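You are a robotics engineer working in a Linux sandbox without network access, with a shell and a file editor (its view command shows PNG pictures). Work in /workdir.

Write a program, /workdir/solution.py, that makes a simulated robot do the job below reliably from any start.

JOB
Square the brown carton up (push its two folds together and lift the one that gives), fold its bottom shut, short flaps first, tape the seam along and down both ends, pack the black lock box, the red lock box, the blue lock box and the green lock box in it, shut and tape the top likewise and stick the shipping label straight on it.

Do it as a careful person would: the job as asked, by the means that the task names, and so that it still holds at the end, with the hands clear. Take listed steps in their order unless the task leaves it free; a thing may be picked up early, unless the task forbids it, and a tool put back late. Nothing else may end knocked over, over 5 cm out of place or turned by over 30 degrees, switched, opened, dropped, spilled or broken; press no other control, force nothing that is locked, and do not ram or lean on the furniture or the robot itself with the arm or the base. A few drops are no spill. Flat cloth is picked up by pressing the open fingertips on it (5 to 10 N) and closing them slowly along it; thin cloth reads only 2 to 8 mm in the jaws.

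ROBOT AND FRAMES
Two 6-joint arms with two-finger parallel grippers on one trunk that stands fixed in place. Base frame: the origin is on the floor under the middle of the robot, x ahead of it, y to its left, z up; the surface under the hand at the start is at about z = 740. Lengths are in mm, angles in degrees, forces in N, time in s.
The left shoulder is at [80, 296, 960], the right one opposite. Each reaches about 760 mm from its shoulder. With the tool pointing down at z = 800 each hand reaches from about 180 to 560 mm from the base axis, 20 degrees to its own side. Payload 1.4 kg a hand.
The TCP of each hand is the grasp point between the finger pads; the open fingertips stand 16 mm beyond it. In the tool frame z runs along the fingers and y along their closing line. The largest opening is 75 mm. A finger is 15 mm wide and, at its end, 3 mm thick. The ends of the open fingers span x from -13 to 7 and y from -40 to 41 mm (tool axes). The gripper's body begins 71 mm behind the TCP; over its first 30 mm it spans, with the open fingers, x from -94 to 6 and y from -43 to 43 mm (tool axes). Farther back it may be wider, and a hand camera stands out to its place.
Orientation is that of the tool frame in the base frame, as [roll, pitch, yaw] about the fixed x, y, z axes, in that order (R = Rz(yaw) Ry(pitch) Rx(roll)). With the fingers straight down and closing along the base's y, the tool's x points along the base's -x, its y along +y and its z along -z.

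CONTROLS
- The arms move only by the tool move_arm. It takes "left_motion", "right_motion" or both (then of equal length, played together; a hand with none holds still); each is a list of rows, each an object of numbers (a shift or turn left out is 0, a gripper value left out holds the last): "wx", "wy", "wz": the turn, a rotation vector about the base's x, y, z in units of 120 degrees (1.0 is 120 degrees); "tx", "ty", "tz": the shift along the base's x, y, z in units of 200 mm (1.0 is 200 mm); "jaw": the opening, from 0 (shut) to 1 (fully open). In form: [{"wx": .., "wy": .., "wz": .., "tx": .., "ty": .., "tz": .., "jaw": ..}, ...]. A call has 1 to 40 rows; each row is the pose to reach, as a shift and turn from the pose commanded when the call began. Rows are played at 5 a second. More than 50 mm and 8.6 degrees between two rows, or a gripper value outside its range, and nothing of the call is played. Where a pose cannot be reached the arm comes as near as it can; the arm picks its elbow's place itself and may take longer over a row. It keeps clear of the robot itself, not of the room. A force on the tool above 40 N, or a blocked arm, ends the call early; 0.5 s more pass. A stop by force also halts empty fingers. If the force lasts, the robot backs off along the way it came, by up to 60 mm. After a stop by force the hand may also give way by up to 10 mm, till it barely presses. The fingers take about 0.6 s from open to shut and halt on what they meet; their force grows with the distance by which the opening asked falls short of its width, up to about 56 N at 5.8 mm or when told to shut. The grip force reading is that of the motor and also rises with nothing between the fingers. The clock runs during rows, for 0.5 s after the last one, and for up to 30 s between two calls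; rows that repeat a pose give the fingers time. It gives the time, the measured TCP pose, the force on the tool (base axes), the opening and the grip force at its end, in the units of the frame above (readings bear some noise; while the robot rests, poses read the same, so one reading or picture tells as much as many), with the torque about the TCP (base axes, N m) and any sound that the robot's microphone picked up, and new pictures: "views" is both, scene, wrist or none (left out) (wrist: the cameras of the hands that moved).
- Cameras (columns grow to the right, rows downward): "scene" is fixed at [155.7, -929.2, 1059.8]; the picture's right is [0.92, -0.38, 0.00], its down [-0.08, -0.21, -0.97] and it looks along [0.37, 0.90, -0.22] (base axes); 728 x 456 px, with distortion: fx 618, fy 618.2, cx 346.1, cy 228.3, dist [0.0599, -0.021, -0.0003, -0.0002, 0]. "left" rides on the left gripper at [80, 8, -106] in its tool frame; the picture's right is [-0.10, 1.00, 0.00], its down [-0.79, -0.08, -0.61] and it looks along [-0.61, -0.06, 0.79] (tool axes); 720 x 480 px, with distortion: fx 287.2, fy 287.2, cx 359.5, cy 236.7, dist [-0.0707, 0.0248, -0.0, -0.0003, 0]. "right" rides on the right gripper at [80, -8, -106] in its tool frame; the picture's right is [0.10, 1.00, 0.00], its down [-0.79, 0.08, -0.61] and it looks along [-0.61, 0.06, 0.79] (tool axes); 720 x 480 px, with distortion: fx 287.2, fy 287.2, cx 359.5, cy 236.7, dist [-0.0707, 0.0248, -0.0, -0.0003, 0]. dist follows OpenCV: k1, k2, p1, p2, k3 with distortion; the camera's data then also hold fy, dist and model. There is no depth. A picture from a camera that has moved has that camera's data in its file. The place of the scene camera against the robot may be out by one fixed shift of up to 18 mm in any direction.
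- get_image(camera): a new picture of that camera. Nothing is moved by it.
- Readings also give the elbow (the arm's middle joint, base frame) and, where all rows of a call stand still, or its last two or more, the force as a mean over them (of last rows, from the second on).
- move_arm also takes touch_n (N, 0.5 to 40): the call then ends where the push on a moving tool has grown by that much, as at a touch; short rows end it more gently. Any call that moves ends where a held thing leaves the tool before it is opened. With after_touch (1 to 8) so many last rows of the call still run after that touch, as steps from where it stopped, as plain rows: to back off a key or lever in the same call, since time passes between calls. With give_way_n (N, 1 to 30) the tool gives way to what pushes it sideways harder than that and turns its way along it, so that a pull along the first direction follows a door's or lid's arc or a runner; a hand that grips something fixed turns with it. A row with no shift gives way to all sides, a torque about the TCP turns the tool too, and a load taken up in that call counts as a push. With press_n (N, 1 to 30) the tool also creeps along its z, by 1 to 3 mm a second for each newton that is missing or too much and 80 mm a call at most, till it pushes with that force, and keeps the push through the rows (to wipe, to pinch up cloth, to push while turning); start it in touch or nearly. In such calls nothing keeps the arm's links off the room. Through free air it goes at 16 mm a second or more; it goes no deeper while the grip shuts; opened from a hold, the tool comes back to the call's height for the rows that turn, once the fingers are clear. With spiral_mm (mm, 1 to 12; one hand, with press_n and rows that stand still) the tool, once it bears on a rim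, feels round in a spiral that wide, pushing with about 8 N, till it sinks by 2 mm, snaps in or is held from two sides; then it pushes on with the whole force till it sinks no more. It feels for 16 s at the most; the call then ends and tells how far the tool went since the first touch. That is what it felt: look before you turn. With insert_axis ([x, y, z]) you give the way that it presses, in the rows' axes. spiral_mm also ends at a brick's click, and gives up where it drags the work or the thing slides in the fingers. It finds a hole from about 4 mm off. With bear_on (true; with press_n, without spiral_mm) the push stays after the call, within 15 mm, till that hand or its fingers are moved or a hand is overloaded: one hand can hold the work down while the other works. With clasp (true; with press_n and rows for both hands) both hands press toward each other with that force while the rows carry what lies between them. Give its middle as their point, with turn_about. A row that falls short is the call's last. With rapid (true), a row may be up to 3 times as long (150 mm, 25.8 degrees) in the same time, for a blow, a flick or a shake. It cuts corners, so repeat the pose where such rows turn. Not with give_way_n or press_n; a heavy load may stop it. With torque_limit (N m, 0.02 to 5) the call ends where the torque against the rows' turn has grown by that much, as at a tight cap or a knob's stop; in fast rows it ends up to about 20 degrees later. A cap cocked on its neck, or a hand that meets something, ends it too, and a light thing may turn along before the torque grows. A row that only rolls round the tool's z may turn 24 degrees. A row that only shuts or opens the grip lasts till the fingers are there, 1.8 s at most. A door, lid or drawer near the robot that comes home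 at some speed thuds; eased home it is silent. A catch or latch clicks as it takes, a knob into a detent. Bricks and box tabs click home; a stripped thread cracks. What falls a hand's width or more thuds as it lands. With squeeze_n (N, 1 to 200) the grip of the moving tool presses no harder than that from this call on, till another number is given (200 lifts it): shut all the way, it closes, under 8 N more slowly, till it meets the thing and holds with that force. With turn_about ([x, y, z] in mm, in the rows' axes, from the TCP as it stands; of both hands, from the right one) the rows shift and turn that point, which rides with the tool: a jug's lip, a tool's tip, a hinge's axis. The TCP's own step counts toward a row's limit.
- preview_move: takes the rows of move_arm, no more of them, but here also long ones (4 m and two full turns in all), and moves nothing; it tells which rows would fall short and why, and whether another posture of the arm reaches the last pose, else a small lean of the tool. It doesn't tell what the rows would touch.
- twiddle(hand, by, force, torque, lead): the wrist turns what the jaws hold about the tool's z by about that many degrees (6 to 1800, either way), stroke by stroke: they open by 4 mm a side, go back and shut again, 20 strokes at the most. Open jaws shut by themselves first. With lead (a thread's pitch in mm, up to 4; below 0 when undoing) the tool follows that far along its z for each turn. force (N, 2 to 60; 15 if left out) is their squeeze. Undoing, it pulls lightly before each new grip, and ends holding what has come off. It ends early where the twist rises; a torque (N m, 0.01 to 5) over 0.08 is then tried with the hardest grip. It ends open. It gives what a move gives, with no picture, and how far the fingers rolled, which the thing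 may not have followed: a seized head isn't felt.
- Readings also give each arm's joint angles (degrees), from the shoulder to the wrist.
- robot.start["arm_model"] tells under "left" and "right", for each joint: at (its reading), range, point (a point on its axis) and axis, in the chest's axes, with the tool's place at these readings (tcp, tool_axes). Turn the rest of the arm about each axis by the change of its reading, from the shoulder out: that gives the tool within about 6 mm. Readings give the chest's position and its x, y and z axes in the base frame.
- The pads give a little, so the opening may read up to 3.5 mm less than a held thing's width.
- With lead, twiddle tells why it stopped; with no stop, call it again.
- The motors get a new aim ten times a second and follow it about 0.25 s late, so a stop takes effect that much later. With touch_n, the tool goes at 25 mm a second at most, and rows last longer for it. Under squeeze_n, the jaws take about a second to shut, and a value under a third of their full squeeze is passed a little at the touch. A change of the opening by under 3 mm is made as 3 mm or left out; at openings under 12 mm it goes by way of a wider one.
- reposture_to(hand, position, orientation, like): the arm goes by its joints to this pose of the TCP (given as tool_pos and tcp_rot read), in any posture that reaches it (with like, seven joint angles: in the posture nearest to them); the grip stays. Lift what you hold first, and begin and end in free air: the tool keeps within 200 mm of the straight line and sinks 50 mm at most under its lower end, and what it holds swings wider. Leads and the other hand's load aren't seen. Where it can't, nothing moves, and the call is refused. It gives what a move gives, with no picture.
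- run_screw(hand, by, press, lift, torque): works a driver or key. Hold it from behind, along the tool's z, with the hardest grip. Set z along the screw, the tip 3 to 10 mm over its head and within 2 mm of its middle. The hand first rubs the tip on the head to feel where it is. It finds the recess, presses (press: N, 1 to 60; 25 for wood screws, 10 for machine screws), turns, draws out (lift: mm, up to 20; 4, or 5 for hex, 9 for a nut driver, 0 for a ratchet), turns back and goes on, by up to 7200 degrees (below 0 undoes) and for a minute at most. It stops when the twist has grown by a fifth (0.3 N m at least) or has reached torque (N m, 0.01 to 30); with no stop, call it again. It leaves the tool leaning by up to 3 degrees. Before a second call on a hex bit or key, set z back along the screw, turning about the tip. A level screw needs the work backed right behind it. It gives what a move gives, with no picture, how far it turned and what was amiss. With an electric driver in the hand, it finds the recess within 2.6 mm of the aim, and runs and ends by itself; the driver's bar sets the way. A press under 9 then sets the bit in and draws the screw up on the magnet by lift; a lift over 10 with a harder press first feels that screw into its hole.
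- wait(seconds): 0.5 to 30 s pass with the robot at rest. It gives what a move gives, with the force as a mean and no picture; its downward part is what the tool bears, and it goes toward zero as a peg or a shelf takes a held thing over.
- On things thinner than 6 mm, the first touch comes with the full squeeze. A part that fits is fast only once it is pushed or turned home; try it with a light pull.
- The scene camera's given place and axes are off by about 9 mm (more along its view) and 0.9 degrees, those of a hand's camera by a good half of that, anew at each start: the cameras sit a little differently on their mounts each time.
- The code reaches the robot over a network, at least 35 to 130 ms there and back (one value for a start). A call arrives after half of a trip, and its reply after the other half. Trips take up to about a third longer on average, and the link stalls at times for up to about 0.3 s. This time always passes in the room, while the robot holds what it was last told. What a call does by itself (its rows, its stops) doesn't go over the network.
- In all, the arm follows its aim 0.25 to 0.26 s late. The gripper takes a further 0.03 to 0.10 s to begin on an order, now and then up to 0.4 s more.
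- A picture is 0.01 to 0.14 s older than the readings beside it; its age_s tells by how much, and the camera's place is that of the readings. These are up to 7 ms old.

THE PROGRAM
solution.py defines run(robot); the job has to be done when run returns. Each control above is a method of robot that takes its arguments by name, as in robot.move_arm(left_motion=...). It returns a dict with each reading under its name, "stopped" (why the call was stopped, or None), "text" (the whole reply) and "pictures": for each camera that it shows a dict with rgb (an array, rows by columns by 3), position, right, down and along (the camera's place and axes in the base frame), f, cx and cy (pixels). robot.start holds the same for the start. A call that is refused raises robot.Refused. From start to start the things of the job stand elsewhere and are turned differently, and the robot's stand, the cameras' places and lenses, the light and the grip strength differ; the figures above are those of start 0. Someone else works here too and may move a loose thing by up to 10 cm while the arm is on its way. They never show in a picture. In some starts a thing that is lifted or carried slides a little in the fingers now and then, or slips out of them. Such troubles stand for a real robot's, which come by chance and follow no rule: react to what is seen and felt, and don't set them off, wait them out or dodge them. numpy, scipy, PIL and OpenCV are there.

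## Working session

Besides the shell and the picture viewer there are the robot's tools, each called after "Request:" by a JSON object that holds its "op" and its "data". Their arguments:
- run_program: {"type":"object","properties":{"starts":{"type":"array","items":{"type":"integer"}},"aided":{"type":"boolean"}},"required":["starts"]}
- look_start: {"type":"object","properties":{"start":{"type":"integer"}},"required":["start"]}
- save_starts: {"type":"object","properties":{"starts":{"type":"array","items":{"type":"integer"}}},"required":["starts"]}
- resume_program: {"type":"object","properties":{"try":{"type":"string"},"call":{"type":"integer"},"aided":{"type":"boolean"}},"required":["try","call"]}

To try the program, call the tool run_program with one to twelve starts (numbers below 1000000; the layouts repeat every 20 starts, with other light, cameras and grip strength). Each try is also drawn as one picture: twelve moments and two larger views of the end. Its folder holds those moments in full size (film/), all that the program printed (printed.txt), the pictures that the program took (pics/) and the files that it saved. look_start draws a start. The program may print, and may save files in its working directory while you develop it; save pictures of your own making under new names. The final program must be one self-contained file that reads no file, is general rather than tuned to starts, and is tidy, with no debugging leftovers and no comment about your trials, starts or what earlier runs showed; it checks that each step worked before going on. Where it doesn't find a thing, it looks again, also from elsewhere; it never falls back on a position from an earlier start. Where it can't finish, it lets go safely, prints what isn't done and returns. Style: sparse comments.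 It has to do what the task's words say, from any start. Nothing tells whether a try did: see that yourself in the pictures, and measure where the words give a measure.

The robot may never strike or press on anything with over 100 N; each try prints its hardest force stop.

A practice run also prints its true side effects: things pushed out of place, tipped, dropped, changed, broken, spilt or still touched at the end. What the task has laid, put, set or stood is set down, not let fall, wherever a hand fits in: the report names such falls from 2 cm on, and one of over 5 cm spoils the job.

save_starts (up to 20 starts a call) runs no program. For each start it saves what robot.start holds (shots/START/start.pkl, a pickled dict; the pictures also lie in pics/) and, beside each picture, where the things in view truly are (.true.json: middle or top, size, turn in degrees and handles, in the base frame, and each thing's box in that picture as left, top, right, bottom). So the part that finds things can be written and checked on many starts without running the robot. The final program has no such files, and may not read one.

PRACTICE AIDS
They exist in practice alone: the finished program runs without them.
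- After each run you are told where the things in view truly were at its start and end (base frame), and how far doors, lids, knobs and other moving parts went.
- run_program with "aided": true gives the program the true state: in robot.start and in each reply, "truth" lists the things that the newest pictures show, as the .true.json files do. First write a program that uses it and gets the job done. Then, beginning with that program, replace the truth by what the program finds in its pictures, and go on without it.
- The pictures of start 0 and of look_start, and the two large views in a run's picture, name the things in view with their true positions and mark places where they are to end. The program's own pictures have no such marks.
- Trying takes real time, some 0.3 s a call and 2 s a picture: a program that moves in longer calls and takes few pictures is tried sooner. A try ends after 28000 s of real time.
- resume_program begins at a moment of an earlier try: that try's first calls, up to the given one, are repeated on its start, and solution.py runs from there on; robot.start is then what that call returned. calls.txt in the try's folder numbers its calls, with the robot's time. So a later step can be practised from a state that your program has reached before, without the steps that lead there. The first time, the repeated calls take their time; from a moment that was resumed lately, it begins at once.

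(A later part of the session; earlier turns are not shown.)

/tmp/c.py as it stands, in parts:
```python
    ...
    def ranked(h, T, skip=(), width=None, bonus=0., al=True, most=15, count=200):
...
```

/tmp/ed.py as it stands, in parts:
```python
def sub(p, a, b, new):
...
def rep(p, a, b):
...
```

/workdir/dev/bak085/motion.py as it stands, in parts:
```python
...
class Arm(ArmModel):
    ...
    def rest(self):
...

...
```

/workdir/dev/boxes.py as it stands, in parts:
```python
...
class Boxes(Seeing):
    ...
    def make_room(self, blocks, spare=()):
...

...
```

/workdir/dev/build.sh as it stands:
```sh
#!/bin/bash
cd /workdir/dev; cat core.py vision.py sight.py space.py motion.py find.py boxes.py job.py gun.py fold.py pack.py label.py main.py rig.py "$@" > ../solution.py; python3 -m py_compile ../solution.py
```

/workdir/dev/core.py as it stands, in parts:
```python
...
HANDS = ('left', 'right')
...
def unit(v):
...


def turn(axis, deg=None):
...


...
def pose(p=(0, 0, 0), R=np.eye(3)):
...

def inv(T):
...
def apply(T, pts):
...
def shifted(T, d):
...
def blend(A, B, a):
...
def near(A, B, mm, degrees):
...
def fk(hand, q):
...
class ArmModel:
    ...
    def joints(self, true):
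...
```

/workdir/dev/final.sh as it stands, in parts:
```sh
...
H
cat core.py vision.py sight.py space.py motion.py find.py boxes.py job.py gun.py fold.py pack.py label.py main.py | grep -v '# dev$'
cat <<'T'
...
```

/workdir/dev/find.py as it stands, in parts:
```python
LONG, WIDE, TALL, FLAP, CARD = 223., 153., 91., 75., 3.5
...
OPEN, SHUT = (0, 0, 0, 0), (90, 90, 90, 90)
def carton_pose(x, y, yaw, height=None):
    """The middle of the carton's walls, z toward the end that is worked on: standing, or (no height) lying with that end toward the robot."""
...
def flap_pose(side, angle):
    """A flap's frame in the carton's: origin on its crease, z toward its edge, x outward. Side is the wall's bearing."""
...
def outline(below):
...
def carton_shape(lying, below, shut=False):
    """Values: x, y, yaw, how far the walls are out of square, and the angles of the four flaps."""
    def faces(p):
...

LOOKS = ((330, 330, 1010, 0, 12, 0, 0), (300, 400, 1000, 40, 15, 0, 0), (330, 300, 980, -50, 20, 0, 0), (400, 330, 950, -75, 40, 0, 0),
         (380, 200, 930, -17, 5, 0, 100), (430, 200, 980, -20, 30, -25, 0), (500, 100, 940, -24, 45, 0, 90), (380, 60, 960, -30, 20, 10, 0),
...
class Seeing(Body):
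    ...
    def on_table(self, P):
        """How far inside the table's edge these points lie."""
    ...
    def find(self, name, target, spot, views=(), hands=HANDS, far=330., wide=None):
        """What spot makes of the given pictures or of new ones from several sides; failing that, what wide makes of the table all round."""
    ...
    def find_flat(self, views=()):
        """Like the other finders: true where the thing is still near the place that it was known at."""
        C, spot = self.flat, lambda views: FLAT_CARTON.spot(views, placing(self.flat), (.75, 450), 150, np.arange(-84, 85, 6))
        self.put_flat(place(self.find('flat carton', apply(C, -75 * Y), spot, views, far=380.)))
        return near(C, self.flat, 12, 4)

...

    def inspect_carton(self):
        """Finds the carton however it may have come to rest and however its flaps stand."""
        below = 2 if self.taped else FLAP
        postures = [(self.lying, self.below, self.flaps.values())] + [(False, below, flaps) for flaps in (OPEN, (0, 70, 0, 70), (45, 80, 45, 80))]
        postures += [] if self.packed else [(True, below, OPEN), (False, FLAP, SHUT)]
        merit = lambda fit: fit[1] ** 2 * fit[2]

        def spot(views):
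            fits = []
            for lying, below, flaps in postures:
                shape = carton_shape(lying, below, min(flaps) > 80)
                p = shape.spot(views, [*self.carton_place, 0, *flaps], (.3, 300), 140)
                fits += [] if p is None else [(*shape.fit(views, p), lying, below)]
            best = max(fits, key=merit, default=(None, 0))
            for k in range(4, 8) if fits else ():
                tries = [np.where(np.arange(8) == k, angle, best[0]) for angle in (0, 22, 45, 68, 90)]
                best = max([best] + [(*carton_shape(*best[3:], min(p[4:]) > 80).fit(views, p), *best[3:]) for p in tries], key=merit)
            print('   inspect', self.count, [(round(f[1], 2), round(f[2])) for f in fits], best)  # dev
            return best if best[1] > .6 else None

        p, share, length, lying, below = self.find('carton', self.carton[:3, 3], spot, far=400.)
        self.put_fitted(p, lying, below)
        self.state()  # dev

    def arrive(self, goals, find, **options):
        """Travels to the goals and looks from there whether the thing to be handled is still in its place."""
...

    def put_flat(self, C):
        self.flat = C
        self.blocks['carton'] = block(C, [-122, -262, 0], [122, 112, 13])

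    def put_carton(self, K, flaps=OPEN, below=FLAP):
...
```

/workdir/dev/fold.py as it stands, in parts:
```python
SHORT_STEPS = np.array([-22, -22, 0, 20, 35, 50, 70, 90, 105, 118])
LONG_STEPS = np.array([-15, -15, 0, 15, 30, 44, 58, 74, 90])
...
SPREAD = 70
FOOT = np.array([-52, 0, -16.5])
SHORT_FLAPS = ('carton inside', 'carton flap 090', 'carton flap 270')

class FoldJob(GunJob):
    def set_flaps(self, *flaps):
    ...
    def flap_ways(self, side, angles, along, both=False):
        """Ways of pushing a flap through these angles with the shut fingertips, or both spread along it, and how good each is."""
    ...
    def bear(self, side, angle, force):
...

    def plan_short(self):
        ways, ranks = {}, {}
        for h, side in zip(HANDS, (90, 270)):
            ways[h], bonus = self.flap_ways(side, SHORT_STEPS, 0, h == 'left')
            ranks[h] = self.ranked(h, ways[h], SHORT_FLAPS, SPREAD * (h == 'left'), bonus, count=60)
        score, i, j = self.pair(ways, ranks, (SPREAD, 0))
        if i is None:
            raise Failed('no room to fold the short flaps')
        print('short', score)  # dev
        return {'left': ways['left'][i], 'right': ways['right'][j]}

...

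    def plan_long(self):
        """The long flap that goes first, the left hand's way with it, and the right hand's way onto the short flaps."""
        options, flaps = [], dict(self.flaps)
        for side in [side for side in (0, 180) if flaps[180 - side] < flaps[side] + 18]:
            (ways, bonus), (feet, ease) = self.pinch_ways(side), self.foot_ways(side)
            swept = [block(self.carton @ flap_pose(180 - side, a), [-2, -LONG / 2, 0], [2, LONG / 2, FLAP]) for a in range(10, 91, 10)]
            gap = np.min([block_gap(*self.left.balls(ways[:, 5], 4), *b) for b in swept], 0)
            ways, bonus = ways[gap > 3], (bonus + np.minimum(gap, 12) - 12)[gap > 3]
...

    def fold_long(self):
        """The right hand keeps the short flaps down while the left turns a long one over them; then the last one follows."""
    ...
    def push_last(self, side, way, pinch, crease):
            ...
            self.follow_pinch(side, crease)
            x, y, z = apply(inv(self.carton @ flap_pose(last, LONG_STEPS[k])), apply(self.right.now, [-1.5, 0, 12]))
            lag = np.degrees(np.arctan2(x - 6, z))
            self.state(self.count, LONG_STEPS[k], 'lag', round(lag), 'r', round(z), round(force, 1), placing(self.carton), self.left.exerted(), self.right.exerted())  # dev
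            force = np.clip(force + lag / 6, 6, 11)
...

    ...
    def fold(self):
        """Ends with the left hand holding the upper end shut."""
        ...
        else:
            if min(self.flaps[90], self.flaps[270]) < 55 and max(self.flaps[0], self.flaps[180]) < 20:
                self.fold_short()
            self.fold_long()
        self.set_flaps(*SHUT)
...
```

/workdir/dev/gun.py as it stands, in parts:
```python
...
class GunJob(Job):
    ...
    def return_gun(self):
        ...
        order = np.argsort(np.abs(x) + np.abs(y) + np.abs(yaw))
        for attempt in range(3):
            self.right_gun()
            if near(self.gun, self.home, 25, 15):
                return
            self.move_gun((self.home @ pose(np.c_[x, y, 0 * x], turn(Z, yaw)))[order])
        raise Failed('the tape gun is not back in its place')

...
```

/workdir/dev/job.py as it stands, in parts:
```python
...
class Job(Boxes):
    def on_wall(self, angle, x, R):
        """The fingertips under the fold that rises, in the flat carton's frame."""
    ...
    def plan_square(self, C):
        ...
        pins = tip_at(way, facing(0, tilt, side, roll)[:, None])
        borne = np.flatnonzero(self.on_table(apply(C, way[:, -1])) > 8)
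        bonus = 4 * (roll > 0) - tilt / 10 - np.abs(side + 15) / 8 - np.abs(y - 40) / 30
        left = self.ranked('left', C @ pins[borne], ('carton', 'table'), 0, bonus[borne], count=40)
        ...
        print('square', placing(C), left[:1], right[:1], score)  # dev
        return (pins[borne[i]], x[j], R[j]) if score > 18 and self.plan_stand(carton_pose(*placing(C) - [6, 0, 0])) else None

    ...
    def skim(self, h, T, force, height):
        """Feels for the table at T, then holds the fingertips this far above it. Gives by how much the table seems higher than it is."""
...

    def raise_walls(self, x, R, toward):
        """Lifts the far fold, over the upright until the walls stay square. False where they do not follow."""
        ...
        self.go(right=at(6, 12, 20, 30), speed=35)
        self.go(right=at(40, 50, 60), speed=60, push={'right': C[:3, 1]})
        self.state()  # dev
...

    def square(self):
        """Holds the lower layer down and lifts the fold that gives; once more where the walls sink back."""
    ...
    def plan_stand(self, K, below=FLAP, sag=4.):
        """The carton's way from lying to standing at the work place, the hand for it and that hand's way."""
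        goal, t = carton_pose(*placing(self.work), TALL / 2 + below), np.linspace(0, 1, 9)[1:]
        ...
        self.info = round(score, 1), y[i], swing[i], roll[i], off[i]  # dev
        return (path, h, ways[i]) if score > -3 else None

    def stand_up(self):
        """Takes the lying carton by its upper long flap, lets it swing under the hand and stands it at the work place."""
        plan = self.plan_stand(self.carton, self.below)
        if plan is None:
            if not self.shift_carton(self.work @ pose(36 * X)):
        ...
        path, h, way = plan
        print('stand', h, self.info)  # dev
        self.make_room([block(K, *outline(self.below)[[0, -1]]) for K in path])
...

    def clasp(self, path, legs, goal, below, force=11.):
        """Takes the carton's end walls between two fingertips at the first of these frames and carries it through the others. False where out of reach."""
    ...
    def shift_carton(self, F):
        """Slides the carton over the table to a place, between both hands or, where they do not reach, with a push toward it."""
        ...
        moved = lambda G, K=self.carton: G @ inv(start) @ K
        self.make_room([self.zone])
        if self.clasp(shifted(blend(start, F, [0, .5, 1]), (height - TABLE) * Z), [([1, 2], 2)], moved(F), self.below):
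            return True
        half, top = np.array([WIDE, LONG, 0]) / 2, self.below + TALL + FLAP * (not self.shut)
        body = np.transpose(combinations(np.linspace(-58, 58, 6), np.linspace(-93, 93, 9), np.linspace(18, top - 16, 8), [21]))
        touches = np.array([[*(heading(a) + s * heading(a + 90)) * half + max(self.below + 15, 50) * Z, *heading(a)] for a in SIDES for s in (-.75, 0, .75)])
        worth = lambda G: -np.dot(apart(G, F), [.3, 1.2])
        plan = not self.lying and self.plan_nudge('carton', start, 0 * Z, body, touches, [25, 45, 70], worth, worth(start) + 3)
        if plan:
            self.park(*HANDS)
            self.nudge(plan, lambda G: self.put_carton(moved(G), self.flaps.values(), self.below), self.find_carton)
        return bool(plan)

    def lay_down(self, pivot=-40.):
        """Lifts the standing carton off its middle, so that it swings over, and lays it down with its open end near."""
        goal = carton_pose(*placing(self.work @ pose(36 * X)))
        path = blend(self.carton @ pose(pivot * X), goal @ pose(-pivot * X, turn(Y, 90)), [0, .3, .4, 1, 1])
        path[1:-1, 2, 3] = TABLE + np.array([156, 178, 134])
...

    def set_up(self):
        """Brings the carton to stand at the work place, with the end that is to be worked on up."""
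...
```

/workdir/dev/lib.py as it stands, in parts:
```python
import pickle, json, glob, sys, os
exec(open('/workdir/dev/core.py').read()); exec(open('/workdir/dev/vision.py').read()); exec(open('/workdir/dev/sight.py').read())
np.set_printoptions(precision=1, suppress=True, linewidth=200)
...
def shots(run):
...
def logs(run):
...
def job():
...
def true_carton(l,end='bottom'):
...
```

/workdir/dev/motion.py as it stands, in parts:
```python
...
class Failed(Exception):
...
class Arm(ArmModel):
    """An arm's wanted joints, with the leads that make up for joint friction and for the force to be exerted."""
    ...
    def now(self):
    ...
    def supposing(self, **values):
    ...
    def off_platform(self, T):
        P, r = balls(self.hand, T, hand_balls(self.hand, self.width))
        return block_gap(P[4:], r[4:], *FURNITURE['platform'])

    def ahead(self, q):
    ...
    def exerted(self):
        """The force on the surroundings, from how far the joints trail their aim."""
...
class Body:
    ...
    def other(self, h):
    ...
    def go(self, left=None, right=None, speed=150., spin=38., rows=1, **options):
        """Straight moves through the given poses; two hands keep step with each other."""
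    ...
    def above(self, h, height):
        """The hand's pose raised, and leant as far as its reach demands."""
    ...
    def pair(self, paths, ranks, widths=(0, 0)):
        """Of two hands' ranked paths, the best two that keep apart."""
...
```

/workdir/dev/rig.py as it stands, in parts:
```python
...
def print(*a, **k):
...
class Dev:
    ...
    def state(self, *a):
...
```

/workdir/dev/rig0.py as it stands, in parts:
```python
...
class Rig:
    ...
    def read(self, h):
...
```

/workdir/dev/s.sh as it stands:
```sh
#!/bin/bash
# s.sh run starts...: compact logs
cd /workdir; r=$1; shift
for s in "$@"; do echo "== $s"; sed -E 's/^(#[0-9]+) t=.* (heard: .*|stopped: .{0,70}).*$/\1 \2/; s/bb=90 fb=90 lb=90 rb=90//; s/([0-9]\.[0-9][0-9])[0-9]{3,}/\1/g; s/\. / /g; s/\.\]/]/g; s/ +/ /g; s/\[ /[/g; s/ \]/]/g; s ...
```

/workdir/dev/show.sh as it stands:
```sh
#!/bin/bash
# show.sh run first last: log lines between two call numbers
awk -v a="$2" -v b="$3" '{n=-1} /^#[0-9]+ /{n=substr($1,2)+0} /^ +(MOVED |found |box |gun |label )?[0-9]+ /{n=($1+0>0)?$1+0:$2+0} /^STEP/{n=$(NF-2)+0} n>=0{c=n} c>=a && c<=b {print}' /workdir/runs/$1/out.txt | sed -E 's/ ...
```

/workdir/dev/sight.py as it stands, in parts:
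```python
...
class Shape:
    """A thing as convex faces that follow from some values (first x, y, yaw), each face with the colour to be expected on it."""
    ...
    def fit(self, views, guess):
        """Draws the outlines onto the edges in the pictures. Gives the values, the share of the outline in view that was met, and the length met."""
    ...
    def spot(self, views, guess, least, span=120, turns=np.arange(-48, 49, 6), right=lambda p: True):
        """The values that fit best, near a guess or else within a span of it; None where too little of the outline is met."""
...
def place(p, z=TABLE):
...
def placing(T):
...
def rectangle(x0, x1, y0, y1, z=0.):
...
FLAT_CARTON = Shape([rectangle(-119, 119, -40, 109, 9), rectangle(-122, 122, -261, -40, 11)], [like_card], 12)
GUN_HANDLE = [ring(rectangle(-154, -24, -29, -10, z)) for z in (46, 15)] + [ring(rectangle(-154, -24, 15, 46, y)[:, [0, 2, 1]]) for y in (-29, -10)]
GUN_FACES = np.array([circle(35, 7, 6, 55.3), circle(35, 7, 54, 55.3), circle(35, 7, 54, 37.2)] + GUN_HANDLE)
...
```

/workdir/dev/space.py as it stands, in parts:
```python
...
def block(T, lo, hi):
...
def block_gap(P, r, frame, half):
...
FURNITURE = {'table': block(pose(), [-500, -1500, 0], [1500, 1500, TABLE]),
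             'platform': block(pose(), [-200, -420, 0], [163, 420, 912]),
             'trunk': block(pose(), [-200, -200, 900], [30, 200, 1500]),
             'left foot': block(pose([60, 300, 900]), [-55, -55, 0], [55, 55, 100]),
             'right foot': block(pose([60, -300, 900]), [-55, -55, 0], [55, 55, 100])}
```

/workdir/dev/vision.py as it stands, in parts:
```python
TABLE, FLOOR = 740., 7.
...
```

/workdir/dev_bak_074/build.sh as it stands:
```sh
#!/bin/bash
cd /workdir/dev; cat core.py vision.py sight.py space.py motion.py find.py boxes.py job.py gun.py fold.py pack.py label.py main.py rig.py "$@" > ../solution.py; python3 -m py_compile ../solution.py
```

```bash
cd /workdir; dev/show.sh 089_start260 166 208 | cut -c1-190 | head -60; python3 dev/mont.py v/m.png 2 0.8 runs/089_start260/c144_left.png runs/089_start260/c144_right.png runs/089_start260/c157_left.png runs/089_start260/c157_right.png
```

```text
 167 foot [0.2 0.2 -4.3] 2.8 K [419.8 -136.3 861.4] yaw 39.7 fb=-4 lb=95 rb=18
 MOVED 168 brown carton [-14 -16 -2] 3 81
Trouble with folding and taping the bottom: the first long flap is not in the fingers
TROUBLE at 168
 inspect 175 [(0.73, 2606), (0.88, 2699), (0.73, 2601), (0.51, 1927), (0.45, 1179), (0.55, 1926)] (array([411.9, -155.2, 46.4, -3.1, 0.6, 62.1, -2.4, 16.1]), 0.90, 2675.80, False, 75.0)
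 K [406.3 -154 861.1] yaw 44.2 lb=66 rb=18 rw=87
STEP 4 folding and taping the bottom 176 470.3 55
 found 177 carton [411.9 -153.7 860.5] 45.6 shear -1.9 [1 61 -2 15] [(0.9, 2592)] err [0.8 0.1 -0.6 0.7]
 K [406.3 -154 861.1] yaw 44.2 lb=66 rb=18 rw=87
short 25.03
 stays [0.4 2.1 1.2] 0.76 1440
 found 178 carton [411.9 -153.7 860.5] 45.6 shear -1.9 [1 61 -2 15] [(0.76, 1440)] err [0.5 0.1 -0.7 0.5]
 K [406.6 -154 861.2] yaw 44.3 lb=66 rb=18 rw=87
 MOVED 181 brown carton [-26 21 0] -2 90
 181 20 [0.8 -1 -0.4] [-0.3 0.7 -0.2] K [382.5 -134.5 861.2] yaw 42.6 lb=66 rb=21 rw=87
 MOVED 182 brown carton [-11 11 0] 0 90
 182 35 [0.3 -0.5 -0.7] [-0.2 0.8 -1.4] K [371.2 -124 861.2] yaw 42.3 lb=66 rb=22 rw=87
 MOVED 183 brown carton [-8 9 0] 0 90
 183 50 [-0 0 -0.5] [-0.3 0.3 -0.7] K [364.5 -115.5 861.1] yaw 42.1 lb=66 rb=24 rw=87
 184 70 [0.2 -0.4 -0.7] [0 1.1 -3.6] K [363.4 -113.5 861.1] yaw 42.0 lb=66 rb=24 rw=87
 185 90 [0 -0.2 -0.7] [-0.3 0.7 -3] K [361.7 -110.3 861.1] yaw 42.1 lb=66 rb=22 rw=87
 186 105 [0.4 -0.9 -3.2] [0.6 0.7 -8.6] K [362.2 -109.6 861.1] yaw 42.1 lb=68 rb=22 rw=87
 187 118 [-0.9 0.5 -3] [1.7 0.2 -13.5] K [366.4 -109.3 861] yaw 44.1 bt=7 lb=74 rb=22 rw=87
 found 190 carton [367.5 -110.1 860.5] 46.4 shear -2.2 [2 63 -4 76] [(0.27, 858), (0.7, 1745), (0.35, 1204), (0.3, 1048), (0.47, 1274)] err [3.8 0.8 -0.7 1.3]
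 K [359.5 -110.4 861.2] yaw 44.3 lb=66 rb=22 rw=87
lay 64.16 [(-15, 37, 60), (-45, 51, 180)] [(23.19, 604), (20.96, 276)]
 TIGHT left 190 platform -8.0
 stays [-7.5 0.6 -0.1] 0.83 1580
 found 191 carton [367.5 -110.1 860.5] 46.4 shear -2.2 [2 63 -4 76] [(0.83, 1580)] err [3.8 1.1 -0.7 1]
 K [359.5 -110.7 861.2] yaw 44.6 lb=66 rb=22 rw=87
 193 [0.1 -4 2.7] [2.1 -1 1.5] K [360.7 -111.5 861.5] yaw 45.3 lb=66 rb=22 rw=90
 MOVED 194 brown carton [54 -23 0] -5 90
 194 [2.9 -1 2.8] [0.9 -2.9 0.5] K [418 -137.5 861.5] yaw 40.0 lb=66 rb=22 rw=92
 found 197 carton [424.7 -136.8 860.5] 40.1 shear 2.1 [-0 62 -2 76] [(0.77, 2470), (0.77, 2470), (0.28, 814), (0.35, 1339), (0.45, 1580)] err [1.1 -0.1 -0.7 -0.6]
 K [419.1 -136.9 861.2] yaw 39.9 lb=66 rb=22 rw=92
 pinch 0 34.2 [1 90 80 90 12.9] [13.2]
 pinch 180 24.0 [-1 90 80 -90 12.9] [10.2]
long [(34.24, 0), (23.98, 180)]
 stays [-2.2 0.8 -0.2] 0.85 1701
 found 198 carton [424.7 -136.8 860.5] 40.1 shear 2.1 [-0 62 -2 76] [(0.85, 1701)] err [1.1 -0.1 -0.7 -0.6]
 K [419.1 -136.9 861.2] yaw 39.9 lb=66 rb=22 rw=92
 200 foot [-0.2 0.3 -4.2] 2.8 K [420.4 -137.7 861.4] yaw 39.8 fb=-3 lb=101 rb=20
 MOVED 201 brown carton [-13 -14 -2] 3 81
Trouble with folding and taping the bottom: the first long flap is not in the fingers
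TROUBLE at 201
 inspect 208 [(0.73, 2311), (0.86, 2484), (0.73, 2308), (0.54, 1859), (0.33, 1004), (0.53, 1750)] (array([414.5, -152.7, 45.7, -2.8, 0.9, 63.2, -2.5, 17.7]), 0.87, 2437.99, False, 75.0)
 K [408.1 -152.2 861.1] yaw 43.6 lb=67 rb=18 rw=87
```

View /workdir/v/m.png

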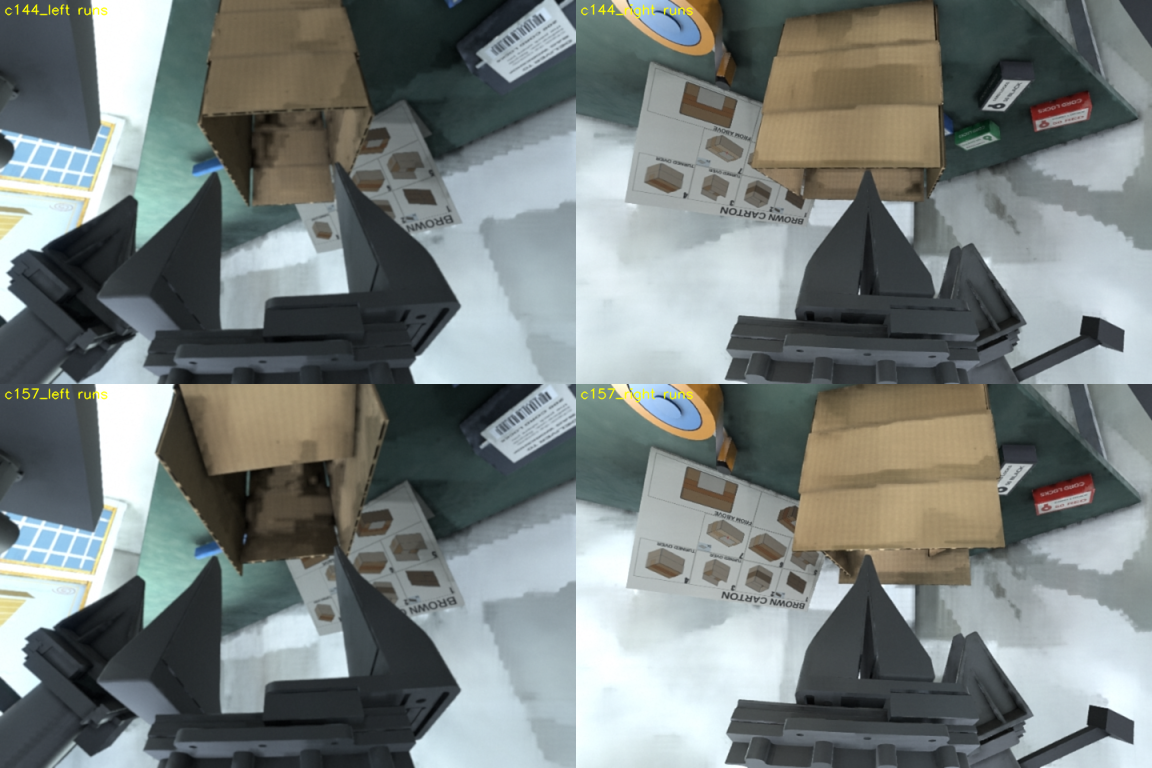

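```bash
cd /workdir; cat > /tmp/a2.py <<'E'
import sys
exec(open('/workdir/dev/lib.py').read())
run=sys.argv[1]; a,b=int(sys.argv[2]),int(sys.argv[3])
L=logs(run)
for n in range(a,b+1):
    l=L[n]; arms={}
    for h in HANDS:
        A=Arm.__new__(Arm); A.__dict__.update(l['arms'][h]); arms[h]=A
    K=true_carton(l)
    if K is None: continue
    K=l['memo']['gauge']@K
    t={t['name'][13:]:t for t in l['reply'].get('truth',[])}
    s=''
    for h,side in zip(HANDS,(90,270)):
        r=arms[h]; F=K@flap_pose(side,0)
        s+=f" {h[0]} {apply(inv(F), apply(r.now,[-1.5,0,12]))} goal {apply(inv(F), apply(r.goal,[-1.5,0,12]))} F {r.exerted()@F[:3,:3]}"
    print(n, s, [round(t[k]['now']) for k in ('left bottom flap','right bottom flap','front bottom flap','back bottom flap') if k in t], (F[:3,:3].T@r.now[:3,:3]*100).round()[:,2])
E
python3 /tmp/a2.py 089_start260 146 156 | sed 's/  */ /g; s/\[ /[/g'; for s in 248 256 261 262 263 264 265 267 270 278; do echo $s $(grep -A9 "^short" runs/089_start$s/out.txt | head -14 | grep -oE "lb=[0-9]+ rb=[0-9]+" | sed 's/lb=//; s/ rb=/\//' | tr '\n' ' ') $(grep "^short" runs/089_start$s/out.txt | cut -c1-10); done
```

```text
146 l [27.1 -1.5 50.7] goal [26.2 -1. 54.5] F [0.9 0.1 1.5] r [31.9 1.8 50.5] goal [31.4 1.6 54.6] F [0.2 0. 0.6] [0, 0, 0, 0] [-16. 49. -86.]
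147 l [8.4 -1. 60.2] goal [7.5 -1.7 61.3] F [0. -0.1 0.2] r [5.5 -0.1 56.7] goal [4.5 0.1 61.3] F [-0.1 -0.1 0.5] [1, 0, 0, 0] [-15. 50. -85.]
148 l [-24.1 -2.4 58.8] goal [-23.1 -2.3 59.6] F [-3.7 -0. -1.1] r [-6.5 0.7 54.3] goal [-8. 0.7 59.7] F [-4.3 -0.2 -0.5] [28, 14, 0, 0] [-14. 45. -88.]
149 l [-39.1 -2.1 49.5] goal [-43.2 -2. 53.5] F [-3.2 -0. -1.5] r [-8.8 2. 52.8] goal [-18.1 0.7 53.6] F [-5.1 0.1 -3.1] [43, 17, 0, 0] [-11. 44. -89.]
150 l [-51.2 -2.1 37. ] goal [-56.5 -1.4 43.7] F [-2.8 0. -2.2] r [-21.5 2.7 45.7] goal [-30.8 0.1 43.8] F [-4.3 0.1 -4.2] [58, 35, 0, 0] [-9. 42. -90.]
151 l [-59.3 -2.1 22. ] goal [-69.3 -1.5 26.1] F [-2.7 0.2 -3.6] r [-18.7 7.1 31.5] goal [-43.1 0.2 26.2] F [-4.8 -0.1 -4.9] [74, 45, 0, 0] [-3. 40. -91.]
152 l [-61.9 -1.7 4.1] goal [-75.2 -1.6 5.3] F [-3.1 0.2 -4.4] r [-13.4 12. 23.9] goal [-48.7 0.5 5.3] F [-5.2 0.5 -7.6] [93, 47, 0, 0] [3. 39. -92.]
153 l [-81.1 -4.9 -15.7] goal [-96. -4.1 -11. ] F [-2.3 0.2 -3.6] r [2.7 8.3 7.3] goal [-27.3 -5.3 -10.9] F [-3.6 -0.4 -6.1] [109, 22, 0, 0] [5. 37. -93.]
154 l [-86.6 -3.2 -27.8] goal [-92.9 -3.3 -24.5] F [-0.1 -0. -2.5] r [2.5 8.1 7.9] goal [-22.7 -7.1 -24.2] F [-2. 0.7 -11.3] [112, 22, 0, 0] [5. 35. -94.]
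155 l [-116.8 -13.6 20.4] goal [-118.5 -11.4 26.1] F [0.7 0.2 1.4] r [7.5 5.1 22.9] goal [6. 6. 26.1] F [-0.1 0.2 0.1] [64, 22, 0, 0] [-10. 36. -93.]
156 l [-119.3 -14.2 91.7] goal [-118.5 -11.5 86.1] F [-0.4 0.4 -1.3] r [6.7 5. 86.1] goal [6. 6. 86.2] F [-0.2 -0. -0.1] [64, 22, 0, 0] [-10. 37. -93.]
248 26/16 40/32 54/50 70/70 93/88 106/107 short 34.6 short 32.3
256 28/16 40/32 53/45 66/60 96/89 107/105 short 33.0 short 35.3
261 26/16 40/28 54/43 75/65 97/88 105/106 short 30.0 short 32.5
262 31/17 42/29 58/47 71/69 94/90 108/108 short 34.9 short 31.4
263 28/15 41/27 53/41 64/51 91/85 108/108 short 28.3 short 32.7
264 27/19 39/36 54/54 70/69 93/92 109/106 short 34.5
265 26/17 41/28 54/44 76/66 97/88 106/108 short 29.8 short 34.8
267 31/14 43/23 58/43 79/64 98/85 short 32.3 short 35.1
270 28/15 40/28 55/48 72/65 97/88 110/106 short 33.6 short 33.5
278 27/17 39/31 53/50 75/71 96/88 105/107 short 32.0 short 34.2
```

```bash
cd /workdir; mkdir -p dev/bak089 && cp dev/{core,vision,sight,space,motion,find,boxes,job,gun,fold,pack,label,main,rig}.py dev/bak089/; cat dev/ed.py; cat > /tmp/e1.py <<'E'
from ed import *
# A: firmer lift of the fold, tried again in place
sub('job.py', "    def raise_walls(self, x, R, toward):", "        self.go(right=at(40, 50, 60), speed=60,", '''    def lift_fold(self, at, toward):
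        """Presses the right fingertips against the far fold and lifts it by friction; harder where it slips off."""
        start = shifted(at(0)[0], -6 * self.flat[:3, 1] - 3 * Z)
        for force in (5, 6.5, 8):
            edge = shifted(at(0), (self.skim('right', start, 6, 1.5) - 1.5) * Z)
            push = force * unit((toward - start[:3, 3]) * [1, 1, 0])
            self.go(left=self.left.goal, right=edge, speed=10, push={'right': push, 'left': -12 * Z - push / 2})
            self.go(right=at(6), speed=35, push={'right': push + 1.5 * Z})
            self.go(right=at(12, 20, 30), speed=35)
            self.state('lift', force, self.right.exerted() @ self.flat[:3, :3], self.right.lag @ self.flat[:3, :3])  # dev
            if self.right.exerted() @ unit(push) > .4 * force:
                return True
            self.go(right=shifted(start, 70 * Z), push={'right': 0 * Z})
        return False

    def raise_walls(self, x, R, toward):
        """Lifts the far fold, over the upright until the walls stay square. False where they do not follow."""
        C, shape, squared = self.flat, carton_shape(True, FLAP), False
        at = lambda *angles: C @ self.on_wall(angles, x, R)
        if not self.lift_fold(at, toward):
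            return False
''')
# D: room to the platform while the pin presses
rep('motion.py', "return block_gap(P[4:], r[4:], *FURNITURE['platform'])", "return block_gap(P[..., 4:, :], r[4:], *FURNITURE['platform'])")
rep('job.py', "        borne = np.flatnonzero(self.on_table(apply(C, way[:, -1])) > 8)\n", '''        with self.left.supposing(push=-12 * Z, width=0):
            q = self.left.joints(C @ pins[:, 1])
            borne = np.flatnonzero((self.on_table(apply(C, way[:, -1])) > 8) & (self.left.off_platform(fk('left', q + self.left.ahead(q))) > 0))
''')
# C: a lying place with room for the hand
rep('job.py', '''        """The carton's way from lying to standing at the work place, the hand for it and that hand's way."""''',
 '''        """How good a hold there is, the carton's way from lying to standing at the work place, the hand for it and that hand's way."""''')
rep('job.py', "        return (path, h, ways[i]) if score > -3 else None\n", '''        return score, path, h, ways[i]

    def lying_places(self, below):
        """Places at which the carton can lie before it is stood up, best first."""
        places = [self.work @ pose(x * X) for x in (36, 56, 76)]
        return sorted(places, key=lambda F: -min(self.plan_stand(carton_pose(*placing(F)), below)[0], 6))
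''')
rep('job.py', "self.plan_stand(carton_pose(*placing(C) - [6, 0, 0])) else None", "self.plan_stand(carton_pose(*placing(C) - [6, 0, 0]))[0] > -3 else None")
sub('job.py', "        plan = self.plan_stand(self.carton, self.below)\n", "        print('stand', h, self.info)", '''        score, path, h, way = self.plan_stand(self.carton, self.below)
        if score < (5 if self.doubt else -3):
            better = self.lying_places(self.below)[0]
            if not near(place(self.carton_place), better, 12, 5) and self.shift_carton(better):
                return
            if score < -3:
                raise Failed('no hold to stand the carton up by')
''')
sub('job.py', "        goal = carton_pose(*placing(self.work @ pose(36 * X)))\n", "    def set_up(self):", '''        self.make_room([self.zone])
        for F in self.lying_places(2):
            goal = carton_pose(*placing(F))
            path = blend(self.carton @ pose(pivot * X), goal @ pose(-pivot * X, turn(Y, 90)), [0, .3, .4, 1, 1])
            path[1:-1, 2, 3] = TABLE + np.array([156, 178, 134])
            if self.clasp(path, [([1, 2], 8), ([3, 4], 0)], goal, 2):
                return
        if not self.shift_carton(self.work):
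            raise Failed('no hold to turn the carton by')

''')
E
cd dev; PYTHONPATH=. python3 /tmp/e1.py; sed -n '/def lift_fold/,/def square/p;/def stand_up/,/self.park/p' job.py; grep -hE "found .* carton .* \[-?[0-9]+ [5-8][0-9] -?[0-9]+ [5-8][0-9]\]" <(for s in 248 256 261 262 263 264 265 267 270 278; do ./s.sh 089 $s; done) | grep -oE "\[-?[0-9]+ [0-9]+ -?[0-9]+ [0-9]+\] \[\([0-9.]+" | tr '\n' ' '
```

```text
def sub(p, a, b, new):
    p='/workdir/dev/'+p; s=open(p).read(); i=s.index(a); j=s.index(b, i) if b else len(s)
    open(p,'w').write(s[:i]+new+s[j:])
def rep(p, a, b):
    p='/workdir/dev/'+p; s=open(p).read(); assert a in s, a; open(p,'w').write(s.replace(a,b))
    def lift_fold(self, at, toward):
        """Presses the right fingertips against the far fold and lifts it by friction; harder where it slips off."""
        start = shifted(at(0)[0], -6 * self.flat[:3, 1] - 3 * Z)
        for force in (5, 6.5, 8):
            edge = shifted(at(0), (self.skim('right', start, 6, 1.5) - 1.5) * Z)
            push = force * unit((toward - start[:3, 3]) * [1, 1, 0])
            self.go(left=self.left.goal, right=edge, speed=10, push={'right': push, 'left': -12 * Z - push / 2})
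            self.go(right=at(6), speed=35, push={'right': push + 1.5 * Z})
            self.go(right=at(12, 20, 30), speed=35)
            self.state('lift', force, self.right.exerted() @ self.flat[:3, :3], self.right.lag @ self.flat[:3, :3])  # dev
            if self.right.exerted() @ unit(push) > .4 * force:
                return True
            self.go(right=shifted(start, 70 * Z), push={'right': 0 * Z})
        return False

    def raise_walls(self, x, R, toward):
        """Lifts the far fold, over the upright until the walls stay square. False where they do not follow."""
        C, shape, squared = self.flat, carton_shape(True, FLAP), False
        at = lambda *angles: C @ self.on_wall(angles, x, R)
        if not self.lift_fold(at, toward):
            return False
        self.go(right=at(40, 50, 60), speed=60, push={'right': C[:3, 1]})
        self.state()  # dev
        for hold in (55, 90, 120):
            self.go(right=at(*np.linspace(60, 138, 8)[1:]), speed=110, hold=hold, push={'right': -Z})
            self.go(left=self.left.goal, right=at(*np.linspace(138, 60, 8)[1:]), speed=70, hold=2, push={'right': 0 * Z}, views='wrist')
            views = self.seen()
            fits = [shape.fit(views, [*placing(C @ pose(WIDE / 2 * np.sin(np.radians(s)) * Y)), s, 0, 0, 0, 0]) for s in range(-28, 21, 8)]
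            p, share, length = max(fits, key=lambda f: f[1] * f[2])
            print('walls', p, share, length, self.wall_angle())  # dev
            squared = share > .55 and length > 600
            if not squared or p[3] > -2:
                break
        if squared:
            self.shear = p[3]
            self.put_carton(carton_pose(*p[:3]))
        return squared

    def square(self):
    def stand_up(self):
        """Takes the lying carton by its upper long flap, lets it swing under the hand and stands it at the work place."""
        score, path, h, way = self.plan_stand(self.carton, self.below)
        if score < (5 if self.doubt else -3):
            better = self.lying_places(self.below)[0]
            if not near(place(self.carton_place), better, 12, 5) and self.shift_carton(better):
                return
            if score < -3:
                raise Failed('no hold to stand the carton up by')
        print('stand', h, self.info)  # dev
        self.make_room([block(K, *outline(self.below)[[0, -1]]) for K in path])
        self.park(self.other(h).hand)
[0 66 0 71] [(0.88 [0 66 0 71] [(0.93 [-3 65 1 71] [(0.86 [-3 65 1 71] [(0.82 [1 68 0 72] [(0.86 [1 68 0 72] [(0.89 [-0 65 0 72] [(0.87 [-0 65 0 72] [(0.96 [-1 65 0 72] [(0.87 [-1 65 0 72] [(0.93 [-2 66 -2 72] [(0.87 [-2 66 -2 72] [(0.93 [-3 67 0 72] [(0.86 [-3 67 0 72] [(0.89 [-2 67 0 72] [(0.88 [-2 67 0 72] [(0.92 [-1 66 -0 71] [(0.85 [-1 66 -0 71] [(0.92 [-2 67 0 72] [(0.86 [-2 67 0 72] [(0.91 
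```

```bash
cd /workdir; cat > /tmp/e2.py <<'E'
from ed import *
rep('job.py', '''        self.make_room([self.zone])
        if self.clasp(shifted(''', '''        self.make_room([self.zone, block(moved(F), *outline(self.below)[[0, -1]])])
        if self.clasp(shifted(''')
# partly opened flat carton
rep('sight.py', "GUN_HANDLE = [", '''AJAR_CARTONS = [Shape([[[-119, y, z], [119, y, z], [119, 109, 7], [-119, 109, 7]], rectangle(-122, 122, y - 221, y, z), rectangle(-122, 122, -110, 109, 3)],
                      [like_card], 12) for y, z in ((-39, 24), (-36, 40), (-30, 60), (-20, 82))]
GUN_HANDLE = [''')
sub('find.py', "        C, spot = self.flat, lambda views: FLAT_CARTON.spot(", "        return near(C, self.flat, 12, 4)", '''        def spot(views):
            fits = []
            for shape in (FLAT_CARTON, *AJAR_CARTONS):
                p = shape.spot(views, placing(C), (.75, 450), 150, np.arange(-84, 85, 6))
                fits += [] if p is None else [(*shape.fit(views, p), shape.faces(p)[..., 2].max() - TABLE)]
                if fits and fits[-1][1] > .86:
                    break
            print('   flat fits', [(f[0].round(), round(f[1], 2), round(f[2]), f[3]) for f in fits])  # dev
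            return max(fits, key=merit, default=None)

        C = self.flat
        p, share, length, height = self.find('flat carton', apply(C, -75 * Y), spot, views, far=380.)
        self.put_flat(place(p), height)
''')
rep('find.py', '''    def put_flat(self, C):
        self.flat = C
        self.blocks['carton'] = block(C, [-122, -262, 0], [122, 112, 13])''', '''    def put_flat(self, C, height=11):
        self.flat = C
        self.blocks['carton'] = block(C, [-122, -262, 0], [122, 112, height + 2])''')
rep('find.py', "        merit = lambda fit: fit[1] ** 2 * fit[2]\n", "")
rep('find.py', "LOOKS = ((330,", '''def merit(fit):
    return fit[1] ** 2 * fit[2]


LOOKS = ((330,''')
sub('find.py', "    def inspect_carton(self):", "        def spot(views):\n            fits = []\n            for lying", '''    def inspect_carton(self, upset=True):
        """Finds the carton however its flaps stand and, if it may have been upset, however it has come to rest."""
        below, postures = 2 if self.taped else FLAP, [(self.lying, self.below, self.flaps.values())]
        if upset:
            postures += [(False, below, flaps) for flaps in (OPEN, (0, 70, 0, 70), (45, 80, 45, 80))]
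            postures += [] if self.packed else [(True, below, OPEN), (False, FLAP, SHUT)]

''')
# B: short flaps
sub('fold.py', "    def plan_short(self):", "    def plan_long(self):", '''    def plan_short(self, folding):
        """The ways of these hands on their short flaps, and that of a hand with no flap left to its wall."""
        ways, ranks = {}, {}
        for h, side in SHORT_SIDES.items():
            ways[h], bonus = self.flap_ways(side, SHORT_STEPS, 0, h == 'left')
            if h not in folding:
                ways[h] = shifted(ways[h][:, np.minimum(np.arange(len(SHORT_STEPS)), 2)], -72 * Z)
            ranks[h] = self.ranked(h, ways[h], (*SHORT_FLAPS, f'carton wall {side}') if h not in folding else SHORT_FLAPS, SPREAD * (h == 'left'), bonus, count=60)
        score, i, j = self.pair(ways, ranks, (SPREAD, 0))
        if i is None:
            raise Failed('no room to fold the short flaps')
        print('short', folding, score, self.info[j])  # dev
        return {'left': ways['left'][i], 'right': ways['right'][j]}

    def flap_lag(self, h, side, angle):
        """By how many degrees the fingertips on a flap trail this angle."""
        x, y, z = apply(inv(self.carton @ flap_pose(side, angle)), apply(self.arms[h].now, [-1.5, 0, 12]))
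        return np.degrees(np.arctan2(x - 6, z))

    def push_short(self, h, ways):
        """One hand pushes its flap over, harder where that lags; the other bears against the opposite wall and feels where it is."""
        K, brace, side, force, k = self.carton, self.other(h), SHORT_SIDES[h], 5., 3
        for step in range(18):
            push = self.bear(side, SHORT_STEPS[k], force)
            self.go(**{h: self.carton @ inv(K) @ ways[h][k], brace.hand: ways[brace.hand][k]}, speed=45,
                    push={h: push, brace.hand: -push * [1, 1, 0]}, hold=1 + 15 * (k == len(SHORT_STEPS) - 1))
            self.put_carton(shifted(K, -(brace.lag @ K[:3, 1]) * K[:3, 1]), self.flaps.values(), self.below)
            lag = self.flap_lag(h, side, SHORT_STEPS[k])
            self.state(self.count, SHORT_STEPS[k], 'lag', round(lag), round(force, 1), (self.carton - K)[:3, 3], self.left.exerted(), self.right.exerted())  # dev
            force, k = np.clip(force + lag / 6, 2.5, 9), k + (lag < 9)
            if k == len(SHORT_STEPS):
                break
        return {hand: self.carton @ inv(K) @ way if hand == h else way for hand, way in ways.items()}, k - 1

    def fold_short(self, folding):
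        """Both short flaps are pushed over at once, so that the forces cancel; spread fingers keep the walls square."""
        for attempt in range(4):
            self.set_up()
            ways = self.plan_short(folding)
            at = lambda k: {h: ways[h][k] for h in HANDS}
            if self.arrive(at(0), self.find_carton, jaw={'left': SPREAD, 'right': 0}):
                break
        else:
            raise Failed('the carton does not stay in its place')
        self.go(**at(1), speed=80)
        self.go(**at(2), speed=40)
        if len(folding) == 1:
            ways, k = self.push_short(*folding, ways)
        else:
            for k, force in enumerate((4.5, 4.5, 4.5, 3.5, 2.5, 2.5, 2.5), 3):
                push = {h: self.bear(side, SHORT_STEPS[k], force) for h, side in SHORT_SIDES.items()}
                self.go(**at(k), speed=45, push=push, hold=1 + 15 * (k == len(SHORT_STEPS) - 1))
                self.state(self.count, SHORT_STEPS[k], self.left.exerted(), self.right.exerted())  # dev
        self.go(**at([k - 1, k - 2, max(k - 3, 1)]), speed=70, push={h: 0 * Z for h in HANDS})
        self.go(**{h: self.above(h, 60) if h in folding else ways[h][0] for h in HANDS})
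        self.set_flaps(0, 70, 0, 70)
        self.inspect_carton(False)

''')
rep('fold.py', "SHORT_FLAPS = (", "SHORT_SIDES = {'left': 90, 'right': 270}\nSHORT_FLAPS = (")
sub('fold.py', "            x, y, z = apply(inv(self.carton @ flap_pose(last, LONG_STEPS[k]))", "            self.state(self.count, LONG_STEPS[k], 'lag'", "            lag = self.flap_lag('right', last, LONG_STEPS[k])\n")
rep('fold.py', "'lag', round(lag), 'r', round(z), round(force, 1), placing", "'lag', round(lag), round(force, 1), placing")
sub('fold.py', "            if min(self.flaps[90], self.flaps[270]) < 55 and", "            self.fold_long()", '''            for attempt in range(3):
                folding = [h for h, side in SHORT_SIDES.items() if self.flaps[side] < 52]
                if folding and max(self.flaps[0], self.flaps[180]) < 20:
                    self.fold_short(folding)
''')
E
cd dev; PYTHONPATH=. python3 /tmp/e2.py; sed -n '/def fold(self)/,$p' fold.py; cat > /tmp/t.py <<'E'
exec(open('/workdir/dev/lib.py').read())
import time
S=shots('089_start251'); L=logs('089_start251')
b=job()
for n in (331,333,306,54,65):
    views=[S[n,h] for h in 'lr' if (n,h) in S]
    b.flat=L[n-1]['memo']['flat'] if n!=333 else L[330]['memo']['flat']
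    b.find=lambda name,target,spot,v,far: spot(views)
    t=time.process_time()
    try: b.find_flat(); 
    except Exception as e: print(e)
    tr=[x for x in L[n]['reply']['truth'] if x['name']=='brown carton']
    print(n, placing(b.flat), tr and (tr[0]['centre'], tr[0]['yaw']+90), round(time.process_time()-t,1))
E
python3 /tmp/t.py
```

```text
    def fold(self):
        """Ends with the left hand holding the upper end shut."""
        if min(self.flaps[0], self.flaps[180]) > 42:
            self.press_shut()
        else:
            for attempt in range(3):
                folding = [h for h, side in SHORT_SIDES.items() if self.flaps[side] < 52]
                if folding and max(self.flaps[0], self.flaps[180]) < 20:
                    self.fold_short(folding)
            self.fold_long()
        self.set_flaps(*SHUT)
        self.find_carton(hands=('right',))
        if not self.shut:
            raise Failed('the flaps are not down')
   flat fits [(array([568.,  -2., -44.]), np.float64(0.97), 2586, np.float64(40.0))]
331 [568.   -2.1 -43.5] ([568.0, -5.0, 742.0], -44.0) 1.1
   flat fits [(array([571.,   0., -44.]), np.float64(0.79), 2169, np.float64(24.0)), (array([569.,  -1., -43.]), np.float64(0.93), 2598, np.float64(40.0))]
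333 [569.2  -1.3 -43.5] ([568.0, -5.0, 742.0], -44.0) 1.2
   flat fits [(array([504., -45., -40.]), np.float64(0.99), 2105, np.float64(11.0))]
306 [504.2 -44.7 -40.3] ([506.0, -45.0, 742.0], -41.0) 0.1
   flat fits []
cannot unpack non-iterable NoneType object
54 [ 377.  -213.2  -53.5] ([481.0, -53.0, 742.0], -45.0) 0.0
   flat fits []
cannot unpack non-iterable NoneType object
65 [480.  -51.7 -44.9] ([490.0, -46.0, 742.0], -43.0) 0.0
```

```bash
cd /workdir; cat > dev/e56.py <<'E'


SRC = ('089_start260', None)


def main(g):
    g.quiet = True
    g.inspect_carton(False)
    g.set_up()
    g.fold()
E
dev/build.sh e56.py; cat > dev/e57.py <<'E'


SRC = ('089_start260', None)


def main(g):
    g.quiet = True
    g.fold_short(['right'])
    g.fold()
E
```

```text
(no output)
```

Request:
{"op": "resume_program", "data": {"try": "089_start260", "call": 157, "aided": true}}

```text
start 260: the program ran to its end; ended at 519 s after 54 calls; force stops 0; side effects: ct carton back bottom is still touched; ct carton front bottom is still touched; picture: runs/092_start260/film.png
truly, at the start (base frame, mm): brown carton middle [415.0, -91.0, 742.0], turned -110.0 degrees; black lock box middle [336.0, 121.0, 758.0], turned -149.0 degrees; brown carton inside top [378.0, -78.0, 818.0], turned -110.0 degrees; red lock box middle [314.0, 288.0, 758.0], turned 158.0 degrees; blue lock box middle [522.0, 112.0, 758.0], turned 165.0 degrees; green lock box middle [478.0, 234.0, 758.0], turned -9.0 degrees; shipping label middle [679.0, 115.0, 815.0], turned -83.0 degrees; brown carton left bottom flap middle [352.0, -31.0, 748.0], turned to 0.0 degrees (shut 90.0, open 0.0); brown carton front bottom flap middle [336.0, -63.0, 742.0], turned to 0.0 degrees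 (shut 90.0, open 0.0); brown carton back bottom flap middle [286.0, -204.0, 751.0], turned to 0.0 degrees (shut 90.0, open 0.0); brown carton left wall middle [427.0, -58.0, 748.0], turned to 2.0 degrees (shut 90.0, open 0.0); brown carton right bottom flap middle [278.0, -239.0, 744.0], turned to -0.0 degrees (shut 90.0, open 0.0); brown carton back wall middle [365.0, -232.0, 751.0], turned to 178.0 degrees (shut 90.0, open 0.0); brown carton right wall middle [353.0, -266.0, 744.0], turned to 2.0 degrees (shut 90.0, open 0.0); brown carton left top flap middle [502.0, -85.0, 748.0], turned to 0.0 degrees (shut 90.0, open 0.0); brown carton front top flap middle [494.0, -120.0, 742.0], turned to 0.0 degrees (shut 90.0, open 0.0)
truly, at the end (base frame, mm): brown carton middle [376.0, -188.0, 861.0], turned -51.0 degrees; black lock box middle [336.0, 121.0, 758.0], turned -149.0 degrees; brown carton inside top [435.0, -139.0, 901.0], turned -51.0 degrees; red lock box middle [314.0, 288.0, 758.0], turned 158.0 degrees; blue lock box middle [522.0, 112.0, 758.0], turned 165.0 degrees; green lock box middle [478.0, 234.0, 758.0], turned -9.0 degrees; shipping label middle [679.0, 115.0, 815.0], turned -83.0 degrees; brown carton left bottom flap middle [389.0, -83.0, 903.0], turned to 90.0 degrees (shut 90.0, open 0.0); brown carton back bottom flap middle [466.0, -115.0, 907.0], turned to 90.1 degrees (shut 90.0, open 0.0); brown carton front bottom flap middle [405.0, -164.0, 907.0], turned to 90.3 degrees (shut 90.0, open 0.0); brown carton left wall middle [365.0, -53.0, 861.0], turned to 89.6 degrees (shut 90.0, open 0.0); brown carton back wall middle [495.0, -91.0, 861.0], turned to 90.4 degrees (shut 90.0, open 0.0); brown carton right bottom flap middle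 [482.0, -196.0, 903.0], turned to 90.0 degrees (shut 90.0, open 0.0); brown carton left top flap middle [365.0, -53.0, 782.0], turned to 0.0 degrees (shut 90.0, open 0.0); brown carton front top flap middle [376.0, -188.0, 778.0], turned to 0.7 degrees (shut 90.0, open 0.0); brown carton right wall middle [507.0, -226.0, 861.0], turned to 89.6 degrees (shut 90.0, open 0.0)
truly, parts that move: brown carton left bottom flap turns from 90 (shut) to 0 (open) degrees: 0 at the start, -0.4 to 111.8 on the way, 90 at the end; brown carton front bottom flap turns from 90 (shut) to 0 (open) degrees: 0 at the start, -4.4 to 90.3 on the way, 90.3 at the end; brown carton back bottom flap turns from 90 (shut) to 0 (open) degrees: 0 at the start, -12.2 to 90.1 on the way, 90.1 at the end; brown carton left wall turns from 90 (shut) to 0 (open) degrees: 2 at the start, 2 to 92.7 on the way, 89.6 at the end; brown carton right bottom flap turns from 90 (shut) to 0 (open) degrees: -0 at the start, -0 to 120.8 on the way, 90 at the end; brown carton back wall turns from 90 (shut) to 0 (open) degrees: 178 at the start, 45 to 178 on the way, 90.4 at the end; brown carton right wall turns from 90 (shut) to 0 (open) degrees: 2 at the start, 2 to 135 on the way, 89.6 at the end; brown carton left top flap turns from 90 (shut) to 0 (open) degrees: 0 at the start, 0 to 0 on the way, 0 at the end
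```

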